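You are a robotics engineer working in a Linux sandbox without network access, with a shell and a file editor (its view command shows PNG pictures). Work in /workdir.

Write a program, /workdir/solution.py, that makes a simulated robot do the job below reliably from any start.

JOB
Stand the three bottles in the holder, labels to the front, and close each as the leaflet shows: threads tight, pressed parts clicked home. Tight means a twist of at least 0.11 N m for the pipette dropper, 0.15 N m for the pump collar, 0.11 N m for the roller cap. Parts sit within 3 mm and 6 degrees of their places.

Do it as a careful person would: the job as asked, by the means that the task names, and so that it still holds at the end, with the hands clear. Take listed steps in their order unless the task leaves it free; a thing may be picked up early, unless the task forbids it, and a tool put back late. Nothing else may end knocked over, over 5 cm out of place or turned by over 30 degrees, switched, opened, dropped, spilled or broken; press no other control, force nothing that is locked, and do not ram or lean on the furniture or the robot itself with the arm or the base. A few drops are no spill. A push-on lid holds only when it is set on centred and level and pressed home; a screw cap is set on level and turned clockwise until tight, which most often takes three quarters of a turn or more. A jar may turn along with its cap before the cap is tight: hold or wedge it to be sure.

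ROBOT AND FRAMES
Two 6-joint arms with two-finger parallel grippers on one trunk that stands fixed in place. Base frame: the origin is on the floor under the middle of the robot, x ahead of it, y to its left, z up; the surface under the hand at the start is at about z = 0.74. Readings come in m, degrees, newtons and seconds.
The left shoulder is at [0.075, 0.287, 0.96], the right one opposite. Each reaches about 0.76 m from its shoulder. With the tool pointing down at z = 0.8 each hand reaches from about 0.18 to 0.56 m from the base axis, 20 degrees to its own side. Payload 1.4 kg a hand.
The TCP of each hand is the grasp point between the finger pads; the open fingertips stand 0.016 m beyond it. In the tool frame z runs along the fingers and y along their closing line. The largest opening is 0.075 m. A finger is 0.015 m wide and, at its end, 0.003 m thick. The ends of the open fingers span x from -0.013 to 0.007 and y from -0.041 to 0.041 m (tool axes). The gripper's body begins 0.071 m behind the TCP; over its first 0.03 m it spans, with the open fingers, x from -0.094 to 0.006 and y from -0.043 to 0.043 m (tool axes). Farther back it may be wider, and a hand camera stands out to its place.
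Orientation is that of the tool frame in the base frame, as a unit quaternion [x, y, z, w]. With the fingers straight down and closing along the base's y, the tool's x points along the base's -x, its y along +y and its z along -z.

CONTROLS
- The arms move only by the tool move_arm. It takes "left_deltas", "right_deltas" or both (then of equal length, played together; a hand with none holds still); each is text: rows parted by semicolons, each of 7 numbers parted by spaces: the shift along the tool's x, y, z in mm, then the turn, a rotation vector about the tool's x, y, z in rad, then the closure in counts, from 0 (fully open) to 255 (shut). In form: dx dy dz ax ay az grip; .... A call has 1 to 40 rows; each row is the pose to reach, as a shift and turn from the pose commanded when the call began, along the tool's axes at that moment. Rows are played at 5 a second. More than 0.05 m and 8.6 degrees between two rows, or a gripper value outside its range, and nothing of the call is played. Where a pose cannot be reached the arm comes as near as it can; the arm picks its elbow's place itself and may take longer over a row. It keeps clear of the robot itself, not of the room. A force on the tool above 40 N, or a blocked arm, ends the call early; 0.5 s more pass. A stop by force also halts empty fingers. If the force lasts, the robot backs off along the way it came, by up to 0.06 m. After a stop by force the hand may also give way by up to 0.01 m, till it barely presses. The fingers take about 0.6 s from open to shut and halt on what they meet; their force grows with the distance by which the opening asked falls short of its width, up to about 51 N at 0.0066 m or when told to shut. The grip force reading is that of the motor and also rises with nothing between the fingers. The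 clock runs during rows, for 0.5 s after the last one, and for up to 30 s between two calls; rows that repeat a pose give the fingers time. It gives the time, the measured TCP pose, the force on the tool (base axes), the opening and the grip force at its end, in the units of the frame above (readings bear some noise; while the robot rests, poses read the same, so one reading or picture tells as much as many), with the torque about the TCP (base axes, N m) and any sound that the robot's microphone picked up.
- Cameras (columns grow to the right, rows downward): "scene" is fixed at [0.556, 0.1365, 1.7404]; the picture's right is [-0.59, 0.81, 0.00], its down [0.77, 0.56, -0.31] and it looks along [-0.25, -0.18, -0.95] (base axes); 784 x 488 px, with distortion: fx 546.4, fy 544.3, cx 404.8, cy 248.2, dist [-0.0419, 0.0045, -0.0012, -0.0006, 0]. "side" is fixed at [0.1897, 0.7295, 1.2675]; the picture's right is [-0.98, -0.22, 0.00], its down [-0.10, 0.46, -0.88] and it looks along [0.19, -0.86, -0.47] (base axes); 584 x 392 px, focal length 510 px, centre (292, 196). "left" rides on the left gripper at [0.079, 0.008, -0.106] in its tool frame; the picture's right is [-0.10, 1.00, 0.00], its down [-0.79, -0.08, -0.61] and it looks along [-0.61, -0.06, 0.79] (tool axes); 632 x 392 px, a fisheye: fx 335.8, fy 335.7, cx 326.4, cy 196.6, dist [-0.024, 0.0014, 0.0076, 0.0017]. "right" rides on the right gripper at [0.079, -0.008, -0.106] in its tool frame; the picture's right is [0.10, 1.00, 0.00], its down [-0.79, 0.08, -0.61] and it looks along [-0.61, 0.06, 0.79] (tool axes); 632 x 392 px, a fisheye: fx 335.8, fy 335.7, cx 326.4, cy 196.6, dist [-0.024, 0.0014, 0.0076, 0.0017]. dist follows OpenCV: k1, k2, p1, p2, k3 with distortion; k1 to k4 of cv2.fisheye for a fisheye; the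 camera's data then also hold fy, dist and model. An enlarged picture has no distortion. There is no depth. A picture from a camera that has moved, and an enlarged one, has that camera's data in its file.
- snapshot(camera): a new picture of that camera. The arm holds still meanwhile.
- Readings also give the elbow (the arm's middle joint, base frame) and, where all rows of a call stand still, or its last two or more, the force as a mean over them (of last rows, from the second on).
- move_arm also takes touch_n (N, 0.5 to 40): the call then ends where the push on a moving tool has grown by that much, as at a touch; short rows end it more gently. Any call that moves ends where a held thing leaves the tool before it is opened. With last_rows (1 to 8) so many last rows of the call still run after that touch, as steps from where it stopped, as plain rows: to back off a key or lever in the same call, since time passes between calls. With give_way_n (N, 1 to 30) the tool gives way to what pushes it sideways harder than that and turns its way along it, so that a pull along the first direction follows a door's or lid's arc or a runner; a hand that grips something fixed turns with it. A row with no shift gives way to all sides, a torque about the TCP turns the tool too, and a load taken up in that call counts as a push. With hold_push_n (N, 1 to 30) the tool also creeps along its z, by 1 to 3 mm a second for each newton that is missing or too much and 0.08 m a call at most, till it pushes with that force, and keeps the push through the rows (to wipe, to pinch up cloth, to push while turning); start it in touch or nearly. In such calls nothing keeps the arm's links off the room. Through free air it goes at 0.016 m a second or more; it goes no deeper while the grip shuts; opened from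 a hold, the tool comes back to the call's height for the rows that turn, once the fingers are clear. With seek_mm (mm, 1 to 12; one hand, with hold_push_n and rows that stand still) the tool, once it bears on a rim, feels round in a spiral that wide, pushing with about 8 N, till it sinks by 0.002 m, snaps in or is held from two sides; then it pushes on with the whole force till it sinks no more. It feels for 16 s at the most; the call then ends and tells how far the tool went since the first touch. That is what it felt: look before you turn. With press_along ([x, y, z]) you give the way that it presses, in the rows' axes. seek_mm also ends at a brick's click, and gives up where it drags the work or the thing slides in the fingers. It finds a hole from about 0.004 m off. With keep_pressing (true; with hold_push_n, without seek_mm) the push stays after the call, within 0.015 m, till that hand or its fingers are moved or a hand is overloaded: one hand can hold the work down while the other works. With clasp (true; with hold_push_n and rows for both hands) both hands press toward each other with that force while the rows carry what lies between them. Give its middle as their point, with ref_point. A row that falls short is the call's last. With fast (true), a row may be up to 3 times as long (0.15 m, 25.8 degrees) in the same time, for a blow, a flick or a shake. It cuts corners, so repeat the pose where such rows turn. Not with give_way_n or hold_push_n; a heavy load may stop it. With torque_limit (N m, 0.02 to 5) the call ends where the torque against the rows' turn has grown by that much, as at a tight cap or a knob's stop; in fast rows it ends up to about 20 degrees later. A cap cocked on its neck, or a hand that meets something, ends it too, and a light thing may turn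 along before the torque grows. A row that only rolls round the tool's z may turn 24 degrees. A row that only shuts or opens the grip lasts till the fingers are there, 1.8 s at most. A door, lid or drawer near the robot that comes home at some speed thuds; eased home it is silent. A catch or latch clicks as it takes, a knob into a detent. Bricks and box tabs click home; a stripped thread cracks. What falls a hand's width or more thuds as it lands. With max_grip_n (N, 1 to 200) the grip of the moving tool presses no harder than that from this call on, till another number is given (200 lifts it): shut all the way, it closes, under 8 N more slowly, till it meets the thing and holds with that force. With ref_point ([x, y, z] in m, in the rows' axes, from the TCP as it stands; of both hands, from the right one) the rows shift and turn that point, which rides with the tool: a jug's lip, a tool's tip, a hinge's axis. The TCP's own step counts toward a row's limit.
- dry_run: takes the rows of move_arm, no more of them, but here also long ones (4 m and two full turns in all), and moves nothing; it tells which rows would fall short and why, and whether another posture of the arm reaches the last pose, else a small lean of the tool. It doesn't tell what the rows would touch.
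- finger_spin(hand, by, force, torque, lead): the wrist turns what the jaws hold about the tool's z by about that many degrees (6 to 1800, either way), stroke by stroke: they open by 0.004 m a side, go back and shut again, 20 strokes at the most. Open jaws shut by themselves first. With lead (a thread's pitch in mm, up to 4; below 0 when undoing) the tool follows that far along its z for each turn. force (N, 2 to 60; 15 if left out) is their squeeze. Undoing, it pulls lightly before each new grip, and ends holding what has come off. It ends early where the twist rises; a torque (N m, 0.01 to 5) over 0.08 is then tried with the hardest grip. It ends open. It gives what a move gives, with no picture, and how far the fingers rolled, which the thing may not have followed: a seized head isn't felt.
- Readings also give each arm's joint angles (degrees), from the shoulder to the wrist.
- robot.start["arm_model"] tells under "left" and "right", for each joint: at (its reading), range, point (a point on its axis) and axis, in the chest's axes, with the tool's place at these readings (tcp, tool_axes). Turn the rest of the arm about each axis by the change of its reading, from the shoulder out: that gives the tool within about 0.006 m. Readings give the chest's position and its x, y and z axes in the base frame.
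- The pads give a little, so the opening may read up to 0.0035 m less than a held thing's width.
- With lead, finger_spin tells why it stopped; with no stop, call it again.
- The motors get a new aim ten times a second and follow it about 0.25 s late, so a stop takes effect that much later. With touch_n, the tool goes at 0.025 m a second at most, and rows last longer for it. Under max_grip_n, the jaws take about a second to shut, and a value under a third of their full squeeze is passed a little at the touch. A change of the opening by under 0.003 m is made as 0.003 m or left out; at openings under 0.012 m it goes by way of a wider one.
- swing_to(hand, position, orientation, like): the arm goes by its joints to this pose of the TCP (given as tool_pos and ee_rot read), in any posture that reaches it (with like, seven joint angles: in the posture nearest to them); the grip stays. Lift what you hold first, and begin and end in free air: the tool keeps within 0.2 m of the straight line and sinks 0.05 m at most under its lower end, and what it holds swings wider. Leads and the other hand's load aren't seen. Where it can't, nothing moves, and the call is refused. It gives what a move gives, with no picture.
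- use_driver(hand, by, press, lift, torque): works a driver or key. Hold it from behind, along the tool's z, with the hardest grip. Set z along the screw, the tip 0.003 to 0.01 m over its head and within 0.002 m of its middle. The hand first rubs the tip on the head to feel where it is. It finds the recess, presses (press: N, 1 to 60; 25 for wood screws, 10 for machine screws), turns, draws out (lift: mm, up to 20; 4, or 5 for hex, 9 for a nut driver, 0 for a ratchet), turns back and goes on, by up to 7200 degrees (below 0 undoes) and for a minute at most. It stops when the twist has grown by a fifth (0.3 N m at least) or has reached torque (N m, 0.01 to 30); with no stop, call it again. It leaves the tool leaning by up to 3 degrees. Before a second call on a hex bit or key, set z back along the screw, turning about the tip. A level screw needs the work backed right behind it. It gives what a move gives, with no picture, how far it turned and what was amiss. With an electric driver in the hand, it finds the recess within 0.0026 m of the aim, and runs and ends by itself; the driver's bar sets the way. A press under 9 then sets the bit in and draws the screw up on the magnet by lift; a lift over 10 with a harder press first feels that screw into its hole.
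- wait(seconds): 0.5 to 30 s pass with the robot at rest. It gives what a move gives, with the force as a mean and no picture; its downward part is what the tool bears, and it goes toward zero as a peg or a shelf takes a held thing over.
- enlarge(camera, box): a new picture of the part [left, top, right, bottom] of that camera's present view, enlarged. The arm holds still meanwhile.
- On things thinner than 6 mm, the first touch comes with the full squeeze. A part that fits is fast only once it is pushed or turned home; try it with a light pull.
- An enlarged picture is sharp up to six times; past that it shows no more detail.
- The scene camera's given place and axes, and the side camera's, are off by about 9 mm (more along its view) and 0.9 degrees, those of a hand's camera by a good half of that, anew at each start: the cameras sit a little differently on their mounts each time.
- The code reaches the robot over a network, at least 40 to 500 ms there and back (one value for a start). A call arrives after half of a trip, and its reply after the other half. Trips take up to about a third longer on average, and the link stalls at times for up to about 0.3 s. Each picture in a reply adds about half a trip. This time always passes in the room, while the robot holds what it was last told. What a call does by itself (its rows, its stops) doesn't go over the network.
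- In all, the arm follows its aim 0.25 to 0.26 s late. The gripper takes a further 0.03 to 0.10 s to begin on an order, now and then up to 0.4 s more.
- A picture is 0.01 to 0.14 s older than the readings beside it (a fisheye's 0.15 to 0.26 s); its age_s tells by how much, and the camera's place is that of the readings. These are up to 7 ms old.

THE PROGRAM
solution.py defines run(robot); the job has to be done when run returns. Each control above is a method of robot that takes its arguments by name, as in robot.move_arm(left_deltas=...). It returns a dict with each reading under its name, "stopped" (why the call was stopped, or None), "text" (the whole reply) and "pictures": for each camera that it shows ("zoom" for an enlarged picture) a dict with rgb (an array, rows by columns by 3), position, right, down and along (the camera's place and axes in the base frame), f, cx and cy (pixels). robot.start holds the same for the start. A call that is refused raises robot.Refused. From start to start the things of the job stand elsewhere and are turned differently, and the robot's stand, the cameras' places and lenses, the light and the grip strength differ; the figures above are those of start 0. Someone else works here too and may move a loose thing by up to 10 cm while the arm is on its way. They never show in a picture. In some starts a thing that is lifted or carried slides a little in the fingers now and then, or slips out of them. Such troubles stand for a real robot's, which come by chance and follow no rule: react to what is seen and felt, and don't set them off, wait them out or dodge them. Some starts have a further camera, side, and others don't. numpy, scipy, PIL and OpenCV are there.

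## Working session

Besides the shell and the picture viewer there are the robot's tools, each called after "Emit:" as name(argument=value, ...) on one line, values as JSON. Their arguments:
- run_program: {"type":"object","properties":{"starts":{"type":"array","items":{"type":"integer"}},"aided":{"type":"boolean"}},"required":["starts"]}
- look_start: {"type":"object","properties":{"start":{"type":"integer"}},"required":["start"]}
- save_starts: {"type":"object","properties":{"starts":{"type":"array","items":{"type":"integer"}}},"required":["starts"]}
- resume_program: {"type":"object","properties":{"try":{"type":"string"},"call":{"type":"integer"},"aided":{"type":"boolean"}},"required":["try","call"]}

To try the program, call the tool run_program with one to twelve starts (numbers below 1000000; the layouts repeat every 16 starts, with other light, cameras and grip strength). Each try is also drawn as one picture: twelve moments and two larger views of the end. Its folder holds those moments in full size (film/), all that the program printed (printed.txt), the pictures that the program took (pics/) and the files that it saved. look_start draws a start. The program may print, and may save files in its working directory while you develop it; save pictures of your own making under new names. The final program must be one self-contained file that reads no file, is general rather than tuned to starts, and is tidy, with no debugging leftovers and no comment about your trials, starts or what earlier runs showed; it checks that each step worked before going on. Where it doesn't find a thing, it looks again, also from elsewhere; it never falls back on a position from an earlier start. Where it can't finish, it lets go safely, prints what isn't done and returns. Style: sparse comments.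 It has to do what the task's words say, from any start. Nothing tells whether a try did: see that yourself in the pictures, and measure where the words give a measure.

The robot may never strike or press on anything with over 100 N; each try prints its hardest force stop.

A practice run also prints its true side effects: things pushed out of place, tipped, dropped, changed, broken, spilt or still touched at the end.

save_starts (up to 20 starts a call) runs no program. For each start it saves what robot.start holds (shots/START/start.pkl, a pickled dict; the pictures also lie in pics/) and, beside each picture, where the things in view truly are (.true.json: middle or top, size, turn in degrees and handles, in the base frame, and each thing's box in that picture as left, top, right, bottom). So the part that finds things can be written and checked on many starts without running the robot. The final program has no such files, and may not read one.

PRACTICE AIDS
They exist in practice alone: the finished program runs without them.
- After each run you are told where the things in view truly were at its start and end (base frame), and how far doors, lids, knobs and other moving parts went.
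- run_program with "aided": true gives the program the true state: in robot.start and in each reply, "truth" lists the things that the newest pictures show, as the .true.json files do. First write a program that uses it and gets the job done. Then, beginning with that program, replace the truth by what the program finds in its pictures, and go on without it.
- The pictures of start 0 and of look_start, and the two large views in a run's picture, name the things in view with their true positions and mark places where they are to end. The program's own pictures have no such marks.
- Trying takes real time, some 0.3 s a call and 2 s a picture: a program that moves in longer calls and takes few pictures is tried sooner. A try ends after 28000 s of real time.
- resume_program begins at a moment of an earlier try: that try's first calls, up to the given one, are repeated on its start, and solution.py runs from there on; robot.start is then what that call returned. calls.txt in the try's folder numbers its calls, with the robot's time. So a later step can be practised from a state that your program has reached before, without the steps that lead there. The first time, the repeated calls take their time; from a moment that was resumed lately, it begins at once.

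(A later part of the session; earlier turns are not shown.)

View /workdir/runs/043_start1006/film.png

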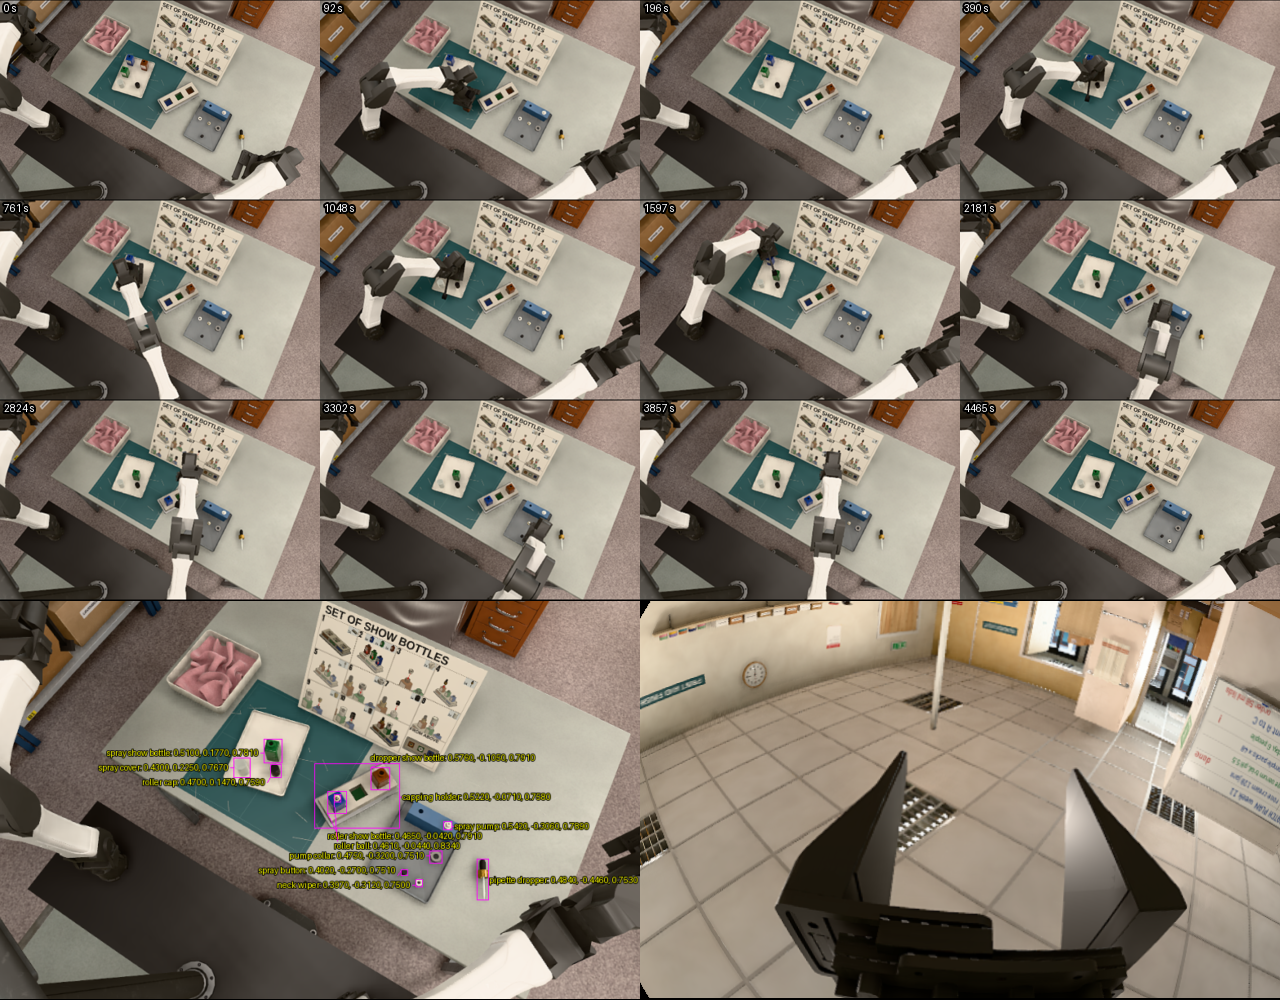

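View /workdir/runs/043_start1001/film.png

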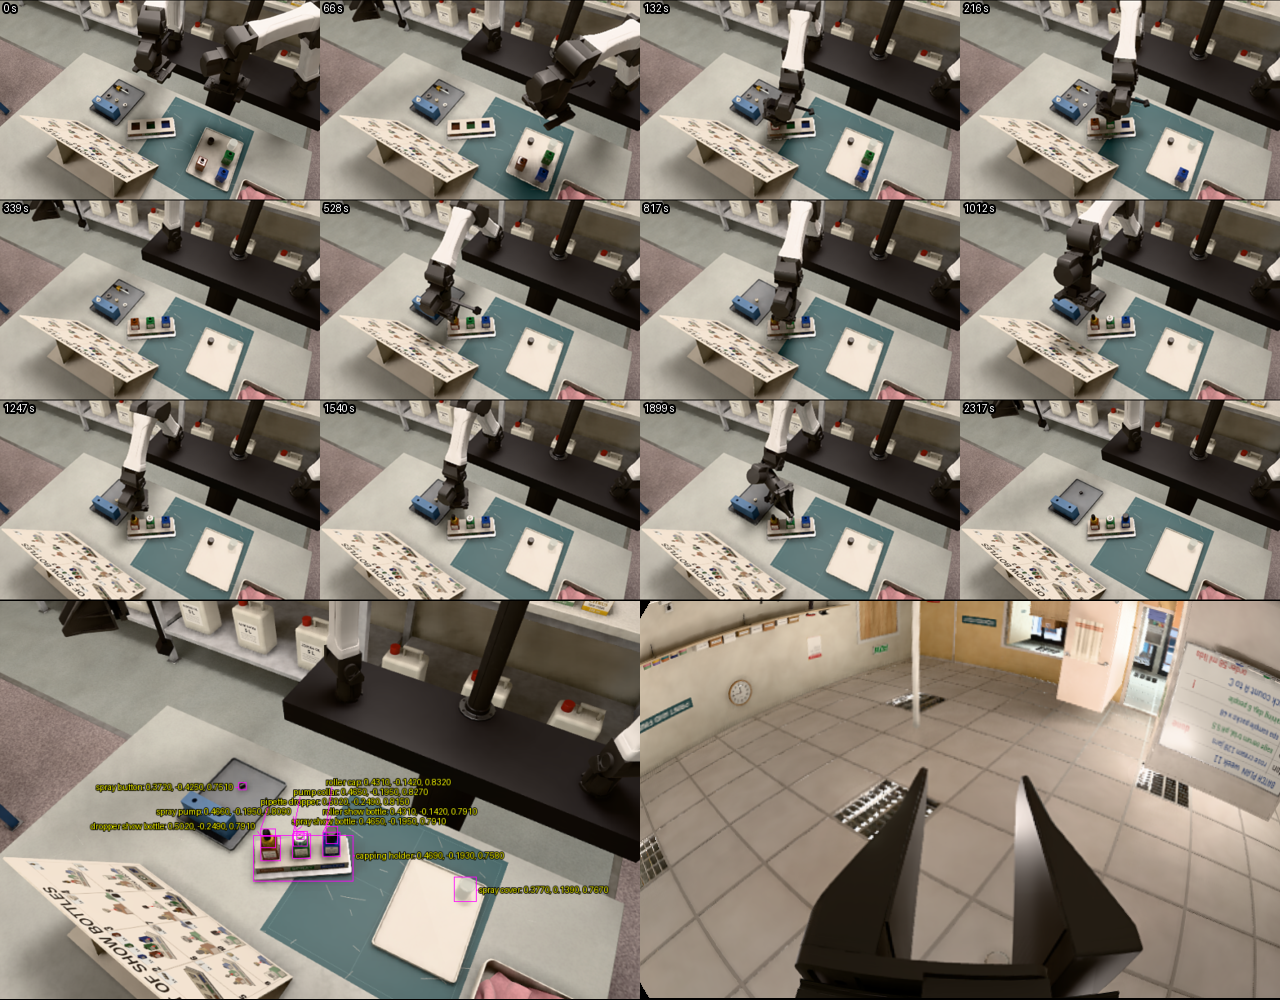

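```bash
cd /workdir && cat exp/m3.py && cat tools/mk.py && cat src/k_job.py
```

```text
class Enough(Exception): pass
_attempt=attempt
def attempt(cell,step,*a):
    t=_attempt(cell,step,*a)
    if t:
        DBG['troubles']=DBG.get('troubles',0)+1;print('[%d]'%DBG['calls'],t)
        if DBG['troubles']>=MAXTROUBLE: raise Enough()
    return t
def run(robot):
    c=begin(robot);DBG['keep']=KEEP
    P={n:18 for n in(*BOTTLES,*CLOSURES) if ONLY is None or n in ONLY};tr={}
    todo=[('survey',lambda:attempt(c,survey))]*(not RESUME)+[('work',lambda:work(c,P,tr)),('inspect',lambda:attempt(c,inspect)),('work2',lambda:work(c,P,tr))]
    steps(c,*todo,('park',lambda:[c.park(a) for a in c.arms]))
    print('not home',[n for n in P if not c.things[n].home],'t=%.0f'%DBG.get('clock',0))
KEEP=True
ONLY=None
MAXTROUBLE=14
import sys,glob,base64
sys.path.insert(0,'/workdir')
from tools.lib import *
# mk.py main.py [run tag]  -> dev solution.py (optionally resumed from a mark)
main=sys.argv[1];res=''
if len(sys.argv)>2:
    L=load(sys.argv[2]);st=[x for k,c,x in L if k=='start'][0];c,x=[(c,x) for k,c,x in L if k=='mark' and (x[0]==sys.argv[3] or str(c)==sys.argv[3])][-1]
    res=base64.b64encode(pickle.dumps((c,st,x[1]))).decode();n=len(open(rd(sys.argv[2])+'/calls.txt').read().strip().split('\n'));last=max(c for k,c,x in L)
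    print('resume',rd(sys.argv[2]),'call',n-last+c)
txt='\n\n'.join(open(f).read() for f in sorted(glob.glob('/workdir/src/*.py'))+['/workdir/exp/dev.py',main])+'\nRESUME=%r\n'%res
compile(txt,'solution.py','exec');open('/workdir/solution.py','w').write(txt)
# ---------------------------------------------------------------- the job

def advance(cell, part):
    """Does the next step that the part needs."""
    seat = cell.seats[part.name]
    look_for_missed(cell)
    if part.name in CLOSURES and not part.known and part.last_seen is None:
        uncover(cell, part)
    for thing in (cell.holder, seat.base, part):
        find(cell, thing)
    if stands(part.pose()):
        find_label(cell, part)
    part.fastened &= part.parent is seat.base
    if part.name in SCREWED and seat.has(part):
        screw(cell, part, seat)
    elif not is_home(cell, part):
        grasp, spot = plan_leg(cell, part)
        pick(cell, grasp)
        MARK('held ' + grasp.part.name)  #D
        if spot is not None:
            return put_down(cell, grasp.arm, spot)
        set_in(cell, grasp.arm, seat)
        if part.name in PRESSED and not grasp.hold.side:
            press(cell, grasp.arm, seat)
        leave_in(cell, grasp.arm, seat)
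    if part.name in BOTTLES and seat.has(part):
        if len(part.faces) == 1:
            part.forget_label()
        find_label(cell, part)
    part.home = is_home(cell, part)
    if part.home:
        seat.assume_height(part, 0, 0.2)


def uncover(cell, part):
    """A part that hasn't shown yet may be under one that lies on its side; that one is set aside."""
    for other in cell.known():
        if other.loose() and not stands(other.pose()):
            part.last_seen = np.r_[other.centre()[:2], TABLE]
            cost, grasp, spot = plan_carry(cell, other, aside=True)
            if np.isfinite(cost):
                pick(cell, grasp)
                return put_down(cell, grasp.arm, spot)


def is_home(cell, part):
    seat = cell.seats[part.name]
    if part.name in PRESSED:
        return part.known and part.fastened and part.parent is seat.base
    return part.known and seat.has(part) and seat.offset(part)[2] < 3 and (part.fastened or part.name not in SCREWED)


def recover(cell):
    """After a step that failed: puts down what a hand still holds, opens it and draws it up."""
    cell.call("wait", seconds=0.5)
    for arm in cell.arms:
        part = arm.held
        if part and arm.grasp.hold.width - 6 < arm.width < arm.grasp.width() + 4:
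            seat = cell.seats[part.name]
            if norm(seat.offset(part)[:2]) < 4 and seat.offset(part)[2] < max(seat.caught, seat.entry - 2):
                leave_in(cell, arm, seat)
            elif not (part.name == "pump" and stands(part.pose()) and hang_in_rack(cell, arm)):
                put_down(cell, arm, safe_spot(cell, arm), anyhow=True)
        elif part:
            arm.grasp = None
            part.lose()
        if arm.opening < arm.width + 1:
            let_go(arm, min(WIDEST, max(arm.width + 13, 30)))
        arm.follow(arm.steps(arm.q, cell.lifted(arm, arm.q, TABLE + 140), 12))


def hang_in_rack(cell, arm):
    """The pump can't stand on its tube."""
    seat = Seat(cell.things["rack"], ON_RACK["pump"][0][:3, 3], *CLOSURES["pump"][2:])
    with suppress(Failed):
        set_in(cell, arm, seat)
        leave_in(cell, arm, seat)
    return not arm.held


def safe_spot(cell, arm):
    part, hold = arm.held, arm.grasp.hold
    room, options = cell.room(part), []
    for spot in cell.spots(part, False) + [np.r_[part.centre()[:2] - [90, 0], TABLE]]:
        for turn in SPINS[free_turns(room, part, hold, spot)][::2]:
            T = rested(part, hold, spot, turn)
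            options.append((posture_cost(arm, room, T @ inv(part.local), hold.opening, 25), T))
    if not options:
        raise Failed("there is no room to put the %s down" % part.name)
    return min(options, key=lambda option: option[0])[1]


def attempt(cell, step, *arguments):
    """Runs a step; if it fails, gets the hands free and returns the trouble."""
    try:
        step(cell, *arguments)
    except Failed as trouble:
        dbg('TROUBLE', trouble)  #D
        for _ in range(3):
            with suppress(Failed):
                recover(cell)
                break
        return trouble


def comes_after(name):
    """The parts that have to be home before this one goes on."""
    if name in BOTTLES:
        return []
    bottle, order = CLOSURES[name][0], list(CLOSURES)
    return [bottle] + [other for other in order[:order.index(name)] if CLOSURES[other][0] == bottle]


def work(cell, patience, troubles):
    """Keeps doing the next step of the first part that isn't home and can go on. One that is stuck waits a step."""
    stuck = []
    while True:
        ready = [name for name in patience if patience[name] > 0 and not cell.things[name].home
                 and all(cell.things[other].home for other in comes_after(name))]
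        if not ready:
            return
        name = min(ready, key=stuck.count)
        MARK(name)  #D
        trouble = attempt(cell, advance, cell.things[name])
        patience[name] -= np.inf if isinstance(trouble, Lost) else 2 if trouble else 1
        stuck = stuck + [name] * isinstance(trouble, Stuck) if trouble else []
        if trouble:
            troubles[name] = trouble


def inspect(cell):
    """Looks once more at the bottles and what tops them, from a second side where the first leaves a doubt."""
    tops = {bottle: cell.things[name] for name, (bottle, *_) in CLOSURES.items() if cell.things[name].home}
    unsure = list(tops.values())
    for turn, arm in ((turn, arm) for turn in (0, 0.8, -0.8) for arm in cell.arms):
        if unsure and lookout(cell, arm, raised(cell.holder.pose(), 70)[:3, 3], turn, 260, 28 * DEG):
            cell.look(arm, cell.holder.place(), 260, cell.holder)
            unsure = [part for part in unsure if not (
                all(cell.look(arm, part.centre(), part.span + 60, part.parent, part)) and is_home(cell, part))]
    for part in unsure:
        part.lose()


def run(robot):
    cell = Cell(robot)
    patience, troubles = dict.fromkeys([*BOTTLES, *CLOSURES], 18), {}
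    attempt(cell, survey)
    work(cell, patience, troubles)
    attempt(cell, inspect)
    work(cell, patience, troubles)
    for arm in cell.arms:
        attempt(cell, Cell.park, arm)
    for name in patience:
        if not cell.things[name].home:
            print("Not done: the %s (%s)." % (name, troubles.get(name, "it didn't get home")))
```

```bash
cd /workdir && cat src/j_hands.py
```

```text
# ---------------------------------------------------------------- handling

def check(cell, arm, part, span=1.0, *others):
    """Looks at a part that has to be there."""
    if not cell.look(arm, part.centre(), span * part.span, *others, part)[-1]:
        if part is not arm.held:
            part.lose()
        raise Failed("the %s isn't where it should be" % part.name)


def close_in(cell, grasp, slack=2.3):
    """Brings the open fingers round the part."""
    arm, part, hold = grasp.arm, grasp.part, grasp.hold
    seen = True
    for attempt in range(14):
        pad, leeway = apply(inv(grasp.tool()), grasp.pad()), 1 + 0.07 * attempt
        miss = apply(inv(arm.tool.pose()), grasp.pad()) - pad
        level = abs((apply(arm.tool.pose(), pad) - grasp.pad())[2]) < hold.play * leeway
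        dbg(' close in', miss, (apply(arm.tool.pose(), pad) - grasp.pad())[2], 'seen' * bool(seen))  #D
        there = level and np.abs(miss[:2]).max() < slack * leeway
        if there and seen:
            return
        if not there:
            if norm(miss) > 8:
                arm.follow(arm.line(grasp.tool(), 10))
                if (arm.tool.place() - grasp.tool()[:3, 3])[2] > 9 + 3 * (attempt == 0):
                    raise Failed("the fingers come down on something beside the %s" % part.name)
            arm.settle(arm.nudged(pad, grasp.pad(), WRIST_AND_SHOULDER), WRIST if level else WRIST_AND_SHOULDER)
        seen = there or norm(miss) > 8
        if seen:
            check(cell, arm, part)
    raise Failed("the fingers don't get round the %s" % grasp.part.name)


def grip(grasp):
    arm, hold = grasp.arm, grasp.hold
    aim = arm.aim_for(arm.q)
    for _ in range(3):
        before, rows = arm.width, 2 + max(1, int((arm.width - hold.width) / 5))
        arm.play([aim] * rows, [0] * rows, max_grip_n=hold.squeeze)
        dbg(' gripped', arm.width, 'from', before, 'rows', rows, 'force', arm.squeeze)  #D
        if arm.width < hold.width + 0.5 or arm.width > before - 1:
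            break
    if not hold.width - 4.5 < arm.width < grasp.width() + 2.5:
        raise Failed("the fingers missed the %s" % grasp.part.name)


def let_go(arm, opening):
    arm.play([arm.aim_for(arm.q)] * 3, [arm.opening, opening, opening])


def roomy(room, T, opening):
    """The tool's pose, shifted level by as little as gives the hand some room."""
    poses = [shifted(T, [x, y, 0]) for x in range(-12, 13, 6) for y in range(-12, 13, 6)]
    return max(poses, key=lambda P: min(9, room.clearance(P, opening)[0]) - 0.1 * norm(P - T))


def reach_for(cell, grasp):
    """Takes the hand over the part, as wide open as there is room for, and goes down once it is in line."""
    arm, part, room = grasp.arm, grasp.part, cell.room(grasp.part)
    play, opening = max((min(room.clearance(grasp.tool(), grasp.width() + extra)[0] + 2, extra / 2),
                         grasp.width() + extra) for extra in (9, 13, 19, 25))

    def hover():
        return cell.lifted(arm, arm.reach(grasp.tool()), part.top() + 14)

    cell.make_way(arm)
    cell.travel(arm, arm.reach(roomy(room, arm.tool_at(hover()), opening)), opening)
    for attempt in range(5):
        check(cell, arm, part, 1.5, *[part.parent] * (part.parent is cell.seats[part.name].base))
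        goal = arm.tool_at(hover())[:3, 3]
        miss = norm((arm.tool.place() - goal)[:2])
        dbg(' hover', arm.tool.place() - goal, 'opening', opening, 'play', play)  #D
        if miss < max(1.5, play - 3) + attempt / 2:
            break
        if miss > 4:
            arm.follow(arm.steps(arm.q, hover(), 8))
        if play < 8 or miss <= 4:
            arm.settle(arm.nudged(np.zeros(3), goal, WRIST_AND_SHOULDER), WRIST)
    close_in(cell, grasp)


def take_hold(cell, grasp):
    arm, part, height = grasp.arm, grasp.part, grasp.hold.height + 3 * (not grasp.hold.side)
    part.setbacks.append(grasp)
    reach_for(cell, grasp)
    grip(grasp)
    part.setbacks.clear()
    part.attach(arm.tool)
    arm.grasp = grasp
    if grasp.hold.side:
        part.rename_axes((bearing(np.cos(grasp.spin) * part.local[1, :3]) - np.pi / 2) * UP)
        part.forget_label()
    part.loosen(about(np.eye(4), [0, 0, height], doubt(1.0, 0.5, 2 + 1.5 * grasp.hold.side, 2)))
    _, H, _ = cell.belief.relative(arm.tool, part)
    across = (part.local[:3, :3] @ adjoint(pose([0, 0, -height]))[:3] @ H)[1:2]
    cell.belief.assume(across, -apply(part.local, [0, 0, height])[1:2], [0.3])


def pick(cell, grasp):
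    arm, part, lift = grasp.arm, grasp.part, lift_for(grasp.part)
    take_hold(cell, grasp)
    arm.follow(arm.line(raised(arm.tool.pose(), lift), 10))
    check(cell, arm, part)


def carry_to(cell, arm, T):
    """Takes the held part to a pose and tells whether it is seen there; it may slide on the way."""
    part = arm.held
    cell.travel(arm, arm.reach(T @ inv(part.local)))
    part.loosen(cell.slide(arm, 4) / 60)
    return cell.look(arm, part.centre(), part.span, part)[0]


def landing(arm, seat):
    """Where the held part would meet its base if only the shoulder moved, seen from the mouth."""
    lip = apply(arm.held.local, [0, 0, seat.lip])
    way = apply(arm.tool_at(arm.nudged(lip, seat.mouth(), [1])) - arm.tool_at(arm.q), lip)
    return apply(arm.tool.pose(), lip) + way - seat.mouth()


def come_over(cell, arm, seat, turn):
    """Brings the held part squarely over what stands up from its base."""
    part = arm.held
    for _ in range(3):
        T = seat.pose(seat.clear + 10, turn)
        arm.follow(arm.line(T @ inv(part.local), 8))
        arm.settle(arm.nudged(part.local[:3, 3], T[:3, 3], WRIST_AND_SHOULDER), WRIST)
        if look_at_mouth(cell, arm, seat) and norm(seat.offset(part)[:2]) < 2.5:
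            break
    dbg(' come over', seat.offset(part))  #D


def line_up(cell, arm, seat, turn, aim):
    """Holds the part over its seat so that the shoulder alone can swing it in, to a point beside the mouth's middle."""
    part, joints = arm.held, ALL_BUT_ENDS if arm.grasp.hold.side else WRIST
    reach = norm((part.place() - arm.chain.base)[:2])
    gap, per_mm = max(14, seat.clear - seat.entry + 8), SHOULDER_ONLY / reach
    if part.name == "cover" and reach < 375:
        # So near the shoulder the arc is too flat to get past the button, so it begins round that.
        gap = 11
        if seat.offset(part)[2] > seat.clear - 6:
            come_over(cell, arm, seat, turn)
    blind, square = 0, False
    for attempt in range(6):
        if not square:
            arm.follow(arm.line(arm.tool_at(arm.reach(seat.pose(seat.entry, turn) @ inv(part.local)) - gap * per_mm), 8))
        lacking = seat.entry + gap - seat.offset(part)[2]
        if lacking > 7 and joints == WRIST:
            arm.follow(arm.steps(arm.q, arm.q - (lacking + 3) * per_mm, 5))
        q = arm.nudged(apply(part.local, [0, 0, seat.lip]), seat.mouth() + aim, sorted({1, *joints}))
        arm.settle(q - gap * per_mm, joints)
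        blind = 0 if look_at_mouth(cell, arm, seat) else blind + 1
        dbg(' line up', landing(arm, seat)[:2], 'aim', aim[:2], 'gap', seat.offset(part)[2] - seat.entry, 'tilt', rotvec(inv(seat.pose(0, turn)) @ part.pose()) / DEG, TRUTH(part.name), TRUTH(seat.base.name))  #D
        if blind > 1 or (attempt and seat.offset(part)[2] < seat.entry - 2):
            raise Failed("the %s can't be lined up over its seat" % part.name)
        askew, leeway = rotvec(inv(seat.pose(0, turn)) @ part.pose()), 1 + 0.35 * attempt
        square = norm(askew[:2]) < 4.5 * DEG * leeway and abs(askew[2]) * seat.keyed < 1.4 * DEG * leeway
        if square and not blind and norm(landing(arm, seat) - aim) < seat.play * leeway:
            break


def look_at_mouth(cell, arm, seat):
    part = arm.held
    below = [seat.base] + [thing for thing in cell.known() if thing.parent is seat.base and seat.base is not cell.holder]
    *bases, seen = cell.look(arm, (seat.mouth() + part.centre()) / 2, 1.3 * part.span, *below, part)
    return seen and any(bases)


def swing_in(arm, seat, depth):
    """Lowers the part by the shoulder while friction holds the other joints."""
    held = arm.aim_for(arm.q)
    lip = apply(arm.held.local, [0, 0, seat.lip])
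    fall = arm.nudged(lip, seat.mouth() - depth * UP, [1])[1] - arm.q[1]
    ramp = np.linspace(LEAD[1], LEAD[1] + 0.2 * DEG + fall, 4 + int(abs(fall) / (0.8 * DEG)))
    arm.play([held + SHOULDER_ONLY * x for x in (*ramp, ramp[-1])])
    dbg(' swung in', seat.offset(arm.held), 'entry', seat.entry, arm.force, 'lag', (arm.aim - arm.q) / DEG)  #D


def rub(arm):
    """Rocks the wrist all ways while the part bears lightly on a bevel, so that it slides off it into the mouth."""
    middle = arm.aim_for(arm.q, 2) + SHOULDER_ONLY * LEAD[1]
    sizes = [3.0, 4.0, *np.linspace(4.5, 2, 9), 0, 0]
    arm.play([middle + size * FRICTION * [0, 0, 0, np.cos(2.6 * i), np.sin(2.6 * i), 0] for i, size in enumerate(sizes)],
             fast=True)
    arm.joints.forget(1.0, np.array([0, 1, 1, 0, 0, 1]))


def likeliest_mouth(misses, ray):
    """Where the mouth is, from where it is seen, given the places at which the part came down on the rim.
    The flatter the camera's ray, the less sure is the way along it."""
    grid = np.array([[x, y, 0] for x in np.linspace(-5, 5, 51) for y in np.linspace(-5, 5, 51)])
    along = 2.2 * ray[:2] * norm(ray[:2]) ** 7
    chance = np.exp(-0.5 * (grid[:, :2] @ np.linalg.inv(0.8 * np.eye(2) + np.outer(along, along)) * grid[:, :2]).sum(1))
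    for miss in misses:
        chance *= 1 - 0.85 * np.exp(-0.5 * ((grid - miss)[:, :2] ** 2).sum(1) / 0.7 ** 2)
    return grid[chance.argmax()]


def choose_turn(cell, arm, seat, last=None):
    """The best turn of the held part about its axis at the seat, and the height at which it is let go."""
    turns = seat_turns(seat, arm.grasp.hold)
    costs, rises = seating_costs(arm, cell.room(arm.held), seat, arm.grasp.hold, arm.held.local, turns)
    if last:
        costs += 2 * np.abs(wrap(turns - last[0]))
    dbg(' turn', turns[costs.argmin()] / DEG, 'cost', costs.min(), 'rise', rises[costs.argmin()])  #D
    if not (last or np.isfinite(costs.min())):
        raise Failed("the %s can't go to its seat the way it is held" % arm.held.name)
    return (turns[costs.argmin()], rises[costs.argmin()]) if np.isfinite(costs.min()) else last


def set_in(cell, arm, seat):
    """Gets the held part into its seat. Where it lands on the rim, that tells how far off it is."""
    part, way = arm.held, choose_turn(cell, arm, seat)
    if not carry_to(cell, arm, seat.pose(seat.clear + 22, way[0])):
        raise Failed("the %s isn't seen in the fingers" % part.name)
    if not cell.look(arm, seat.mouth(), 170, cell.holder, *[seat.base] * (seat.base is not cell.holder))[-1]:
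        seat.base.lose()
        raise Failed("the %s isn't where it was" % seat.base.name)
    MARK('over ' + part.name)  #D
    cell.clicked, misses, swerve, blocked = False, [], np.zeros(3), 0
    while len(misses) + 4 * blocked < 8:
        turn, rise = way = choose_turn(cell, arm, seat, way)
        line_up(cell, arm, seat, turn, likeliest_mouth(misses, unit(part.centre() - arm.camera.place())) - swerve)
        expected = landing(arm, seat)
        swing_in(arm, seat, min(max(7, seat.entry - seat.caught + 4), seat.entry - rise + 1))
        if seat.offset(part)[2] > seat.caught - 1 and not cell.clicked:
            rub(arm)
            dbg(' rubbed', seat.offset(part))  #D
        look_at_mouth(cell, arm, seat)
        dbg(' seen', seat.offset(part), TRUTH(part.name), TRUTH(seat.base.name))  #D
        if cell.clicked or (seat.offset(part)[2] < seat.caught and norm(seat.offset(part)[:2]) < 7):
            return sink(arm, seat, turn, max(rise, seat.rest))
        if seat.offset(part)[2] > seat.entry + 4:
            blocked += 1
            continue
        if seat.offset(part)[2] > seat.caught:
            seat.assume_height(part, seat.entry - 0.3, 0.6)
        landed = seat.pose()[:3, :3] @ (seat.offset(part) * [1, 1, 0])
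        swerve += 0.5 * bool(misses) * (np.clip(landed - expected, -2, 2) - swerve)
        misses.append(landed)
        dbg(' resting', landed[:2], 'expected', expected[:2], 'size %.2f%%' % (100 * part.size.share))  #D
    if part.name in TWO_WAY and arm.grasp.hold.side:
        part.rename_axes([np.pi, 0, 0], part.middle)
    raise Failed("the %s doesn't go in" % part.name)


def sink(arm, seat, turn, rise):
    """Lowers the part along the seat's axis, a stretch at a time, until it is near a height."""
    part = arm.held
    while seat.offset(part)[2] > rise + 12:
        before = seat.offset(part)[2]
        arm.follow(arm.line(seat.pose(max(rise + 3, before - 20), turn) @ inv(part.local), 5))
        if seat.offset(part)[2] > before - 5:
            rub(arm)
        dbg(' sink', seat.offset(part), arm.force)  #D
        if seat.offset(part)[2] > before - 3:
            raise Failed("the %s sticks on its way in" % part.name)
    bear_down(arm, seat.offset(part)[2] - rise, 3.5 * (rise <= seat.rest), 2)
    if rise <= seat.rest and seat.offset(part)[2] > rise + 2.5:
        rub(arm)
    dbg(' down', seat.offset(part), arm.force, TRUTH(part.name), TRUTH(seat.base.name))  #D


def bear_down(arm, way, force, rows):
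    """Goes straight down by some way and then pushes."""
    path = arm.line(raised(arm.tool.pose(), -max(way, 0.1)), 5)
    goal = path[-1]
    aims = arm.led(path) if way > 4 or not force else []
    arm.play(aims + [arm.aim_for(goal, force)] * rows)
    return goal


def press(cell, arm, seat):
    """Gives the held part short pushes, each firmer than the last, until there is a click."""
    goal = bear_down(arm, seat.offset(arm.held)[2], 8, 2)
    with suppress(Failed):
        for force in (18, 25, 31, 37, 42, 47, 51):
            if cell.clicked:
                break
            arm.play([arm.aim_for(goal, f) for f in (14, force, force, 12, 6)], fast=True)
            dbg(' press', force, arm.force, arm.tool.place() - arm.tool_at(goal)[:3, 3], cell.clicked)  #D
        arm.play([arm.aim_for(goal)] * 2)
    if seat.offset(arm.held)[2] > seat.entry:
        raise Failed("the %s came out again" % arm.held.name)


def release(cell, arm, parent):
    grasp, part = arm.grasp, arm.held
    part.attach(parent)
    arm.grasp = None
    let_go(arm, grasp.hold.opening)
    return part


def withdraw(cell, arm, part):
    arm.follow(arm.steps(arm.q, cell.lifted(arm, arm.q, part.top() + 10), 10))
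    if in_sight(arm, part):
        check(cell, arm, part, 1.3, *[part.parent] * isinstance(part.parent, Thing))
    dbg(' left', part.name, part.local[:3, 3], rotvec(part.local) / DEG, TRUTH(part.name))  #D


def in_sight(arm, part):
    x, y, z = apply(inv(arm.camera.pose()), part.centre())
    return abs(y) < 0.62 * z and abs(x) < 1.2 * z


def leave_in(cell, arm, seat):
    side = arm.grasp.hold.side
    part = release(cell, arm, seat.base)
    part.fastened = cell.clicked and part.name in PRESSED
    if side:
        part.put(seat.base, seat.local @ pose([0, 0, seat.rest], rot_z(bearing(part.local[:3, 0]))), doubt(0.7, 2.5, 1.5, 2))
    part.loosen(doubt(0.5, 1.0, 1.0, 1.0))
    withdraw(cell, arm, part)


def put_down(cell, arm, T, anyhow=False):
    """Puts the held part down at a pose on a tray or the table."""
    part = arm.held
    part.moves += 1
    carry_to(cell, arm, raised(T, 25))
    floor = TRAY_FLOOR if cell.in_tray(T[:3, 3]) else TABLE
    T = raised(T, floor - apply(T, part.hull)[:, 2].min())
    arm.follow(arm.line(raised(T, 6) @ inv(part.local), 8))
    bear_down(arm, part.place()[2] - T[2, 3] + 1, 3, 3)
    dbg(' put down', part.bottom() - floor, arm.force, TRUTH(part.name))  #D
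    if part.bottom() > floor + 9 and not anyhow:
        raise Failed("something keeps the %s from going down" % part.name)
    release(cell, arm, cell.belief.room)
    if stands(T):
        part.local = pose([*part.place()[:2], part.bottom()], rot_z(bearing(part.local[:3, 0])))
    part.loosen(cell.slip(part) / 4)
    withdraw(cell, arm, part)


def turn_by(arm, part, angle):
    """Turns the gripped closure clockwise along its thread with a light push, and reads the twist that this takes."""
    start, axis = arm.tool.pose(), part.place()
    angles = np.linspace(0, angle, int(abs(angle) / (13 * DEG)) + 2)[1:]
    path = [arm.reach(raised(turned(start, -a * UP, axis), -a * THREAD)) for a in angles]
    aims = arm.led(path, 3)
    arm.play(aims + aims[-1:], fast=True)
    dbg('  turn %.0f' % (rotvec(arm.tool.pose() @ inv(start))[2] / DEG), 'dz %.1f' % (arm.tool.place()[2] - start[2, 3]), arm.force, arm.torque, arm.width, TRUTH(part.name))  #D
    return arm.torque[2]


def stroke(arm, part, sweep, far, twists):
    """Turns the closure until it is well past tight or the sweep is used up, in small steps once the twist rises."""
    done, tight = 0.0, SCREWED[part.name]
    while done < sweep - DEG and not part.fastened:
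        rising = len(twists) > 1 and twists[-1] - min(twists) > 0.09
        angle = 8 * DEG if rising else min(sweep - done, sweep if far else sweep / (int(sweep / (55 * DEG)) + 1))
        twists.append(turn_by(arm, part, angle))
        done += angle
        excess = np.array(twists[-8:]) - min(twists) - tight
        part.fastened = excess[-1] > 0.1 or (excess > 0).sum() >= 4
    return done


def screw(cell, part, seat):
    """Screws a closure down stroke by stroke. The grip is so light that it slips before the thread can strip."""
    grasp, sweep = plan_strokes(cell, part, np.pi)
    arm, twists, bias = grasp.arm, [WRIST_FRICTION], np.zeros(6)
    reach_for(cell, grasp)
    if not seat.has(part):
        raise Failed("the %s isn't on its thread" % part.name)
    for _ in range(int(7 * np.pi / sweep)):
        grip(grasp)
        done = stroke(arm, part, sweep, seat.offset(part)[2] > 1.3 + sweep * THREAD, twists)
        let_go(arm, grasp.hold.opening)
        part.local = raised(part.local, -min(done * THREAD, max(0, seat.offset(part)[2])))
        part.loosen(doubt(0.3, 0.7, 0.7, 0))
        if part.fastened:
            break
        path = [arm.reach(grasp.tool(-a)) for a in np.linspace(done, 0, int(done / (20 * DEG)) + 2)[1:]]
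        arm.play([aim + bias for aim in arm.led(path + path[-1:] * 2)], fast=True)
        bias -= 0.7 * (arm.q - path[-1])
        check(cell, arm, part, 1.3, part.parent)
        dbg(' height', seat.offset(part), TRUTH(part.name))  #D
        close_in(cell, grasp, 4.0)
    withdraw(cell, arm, part)
```

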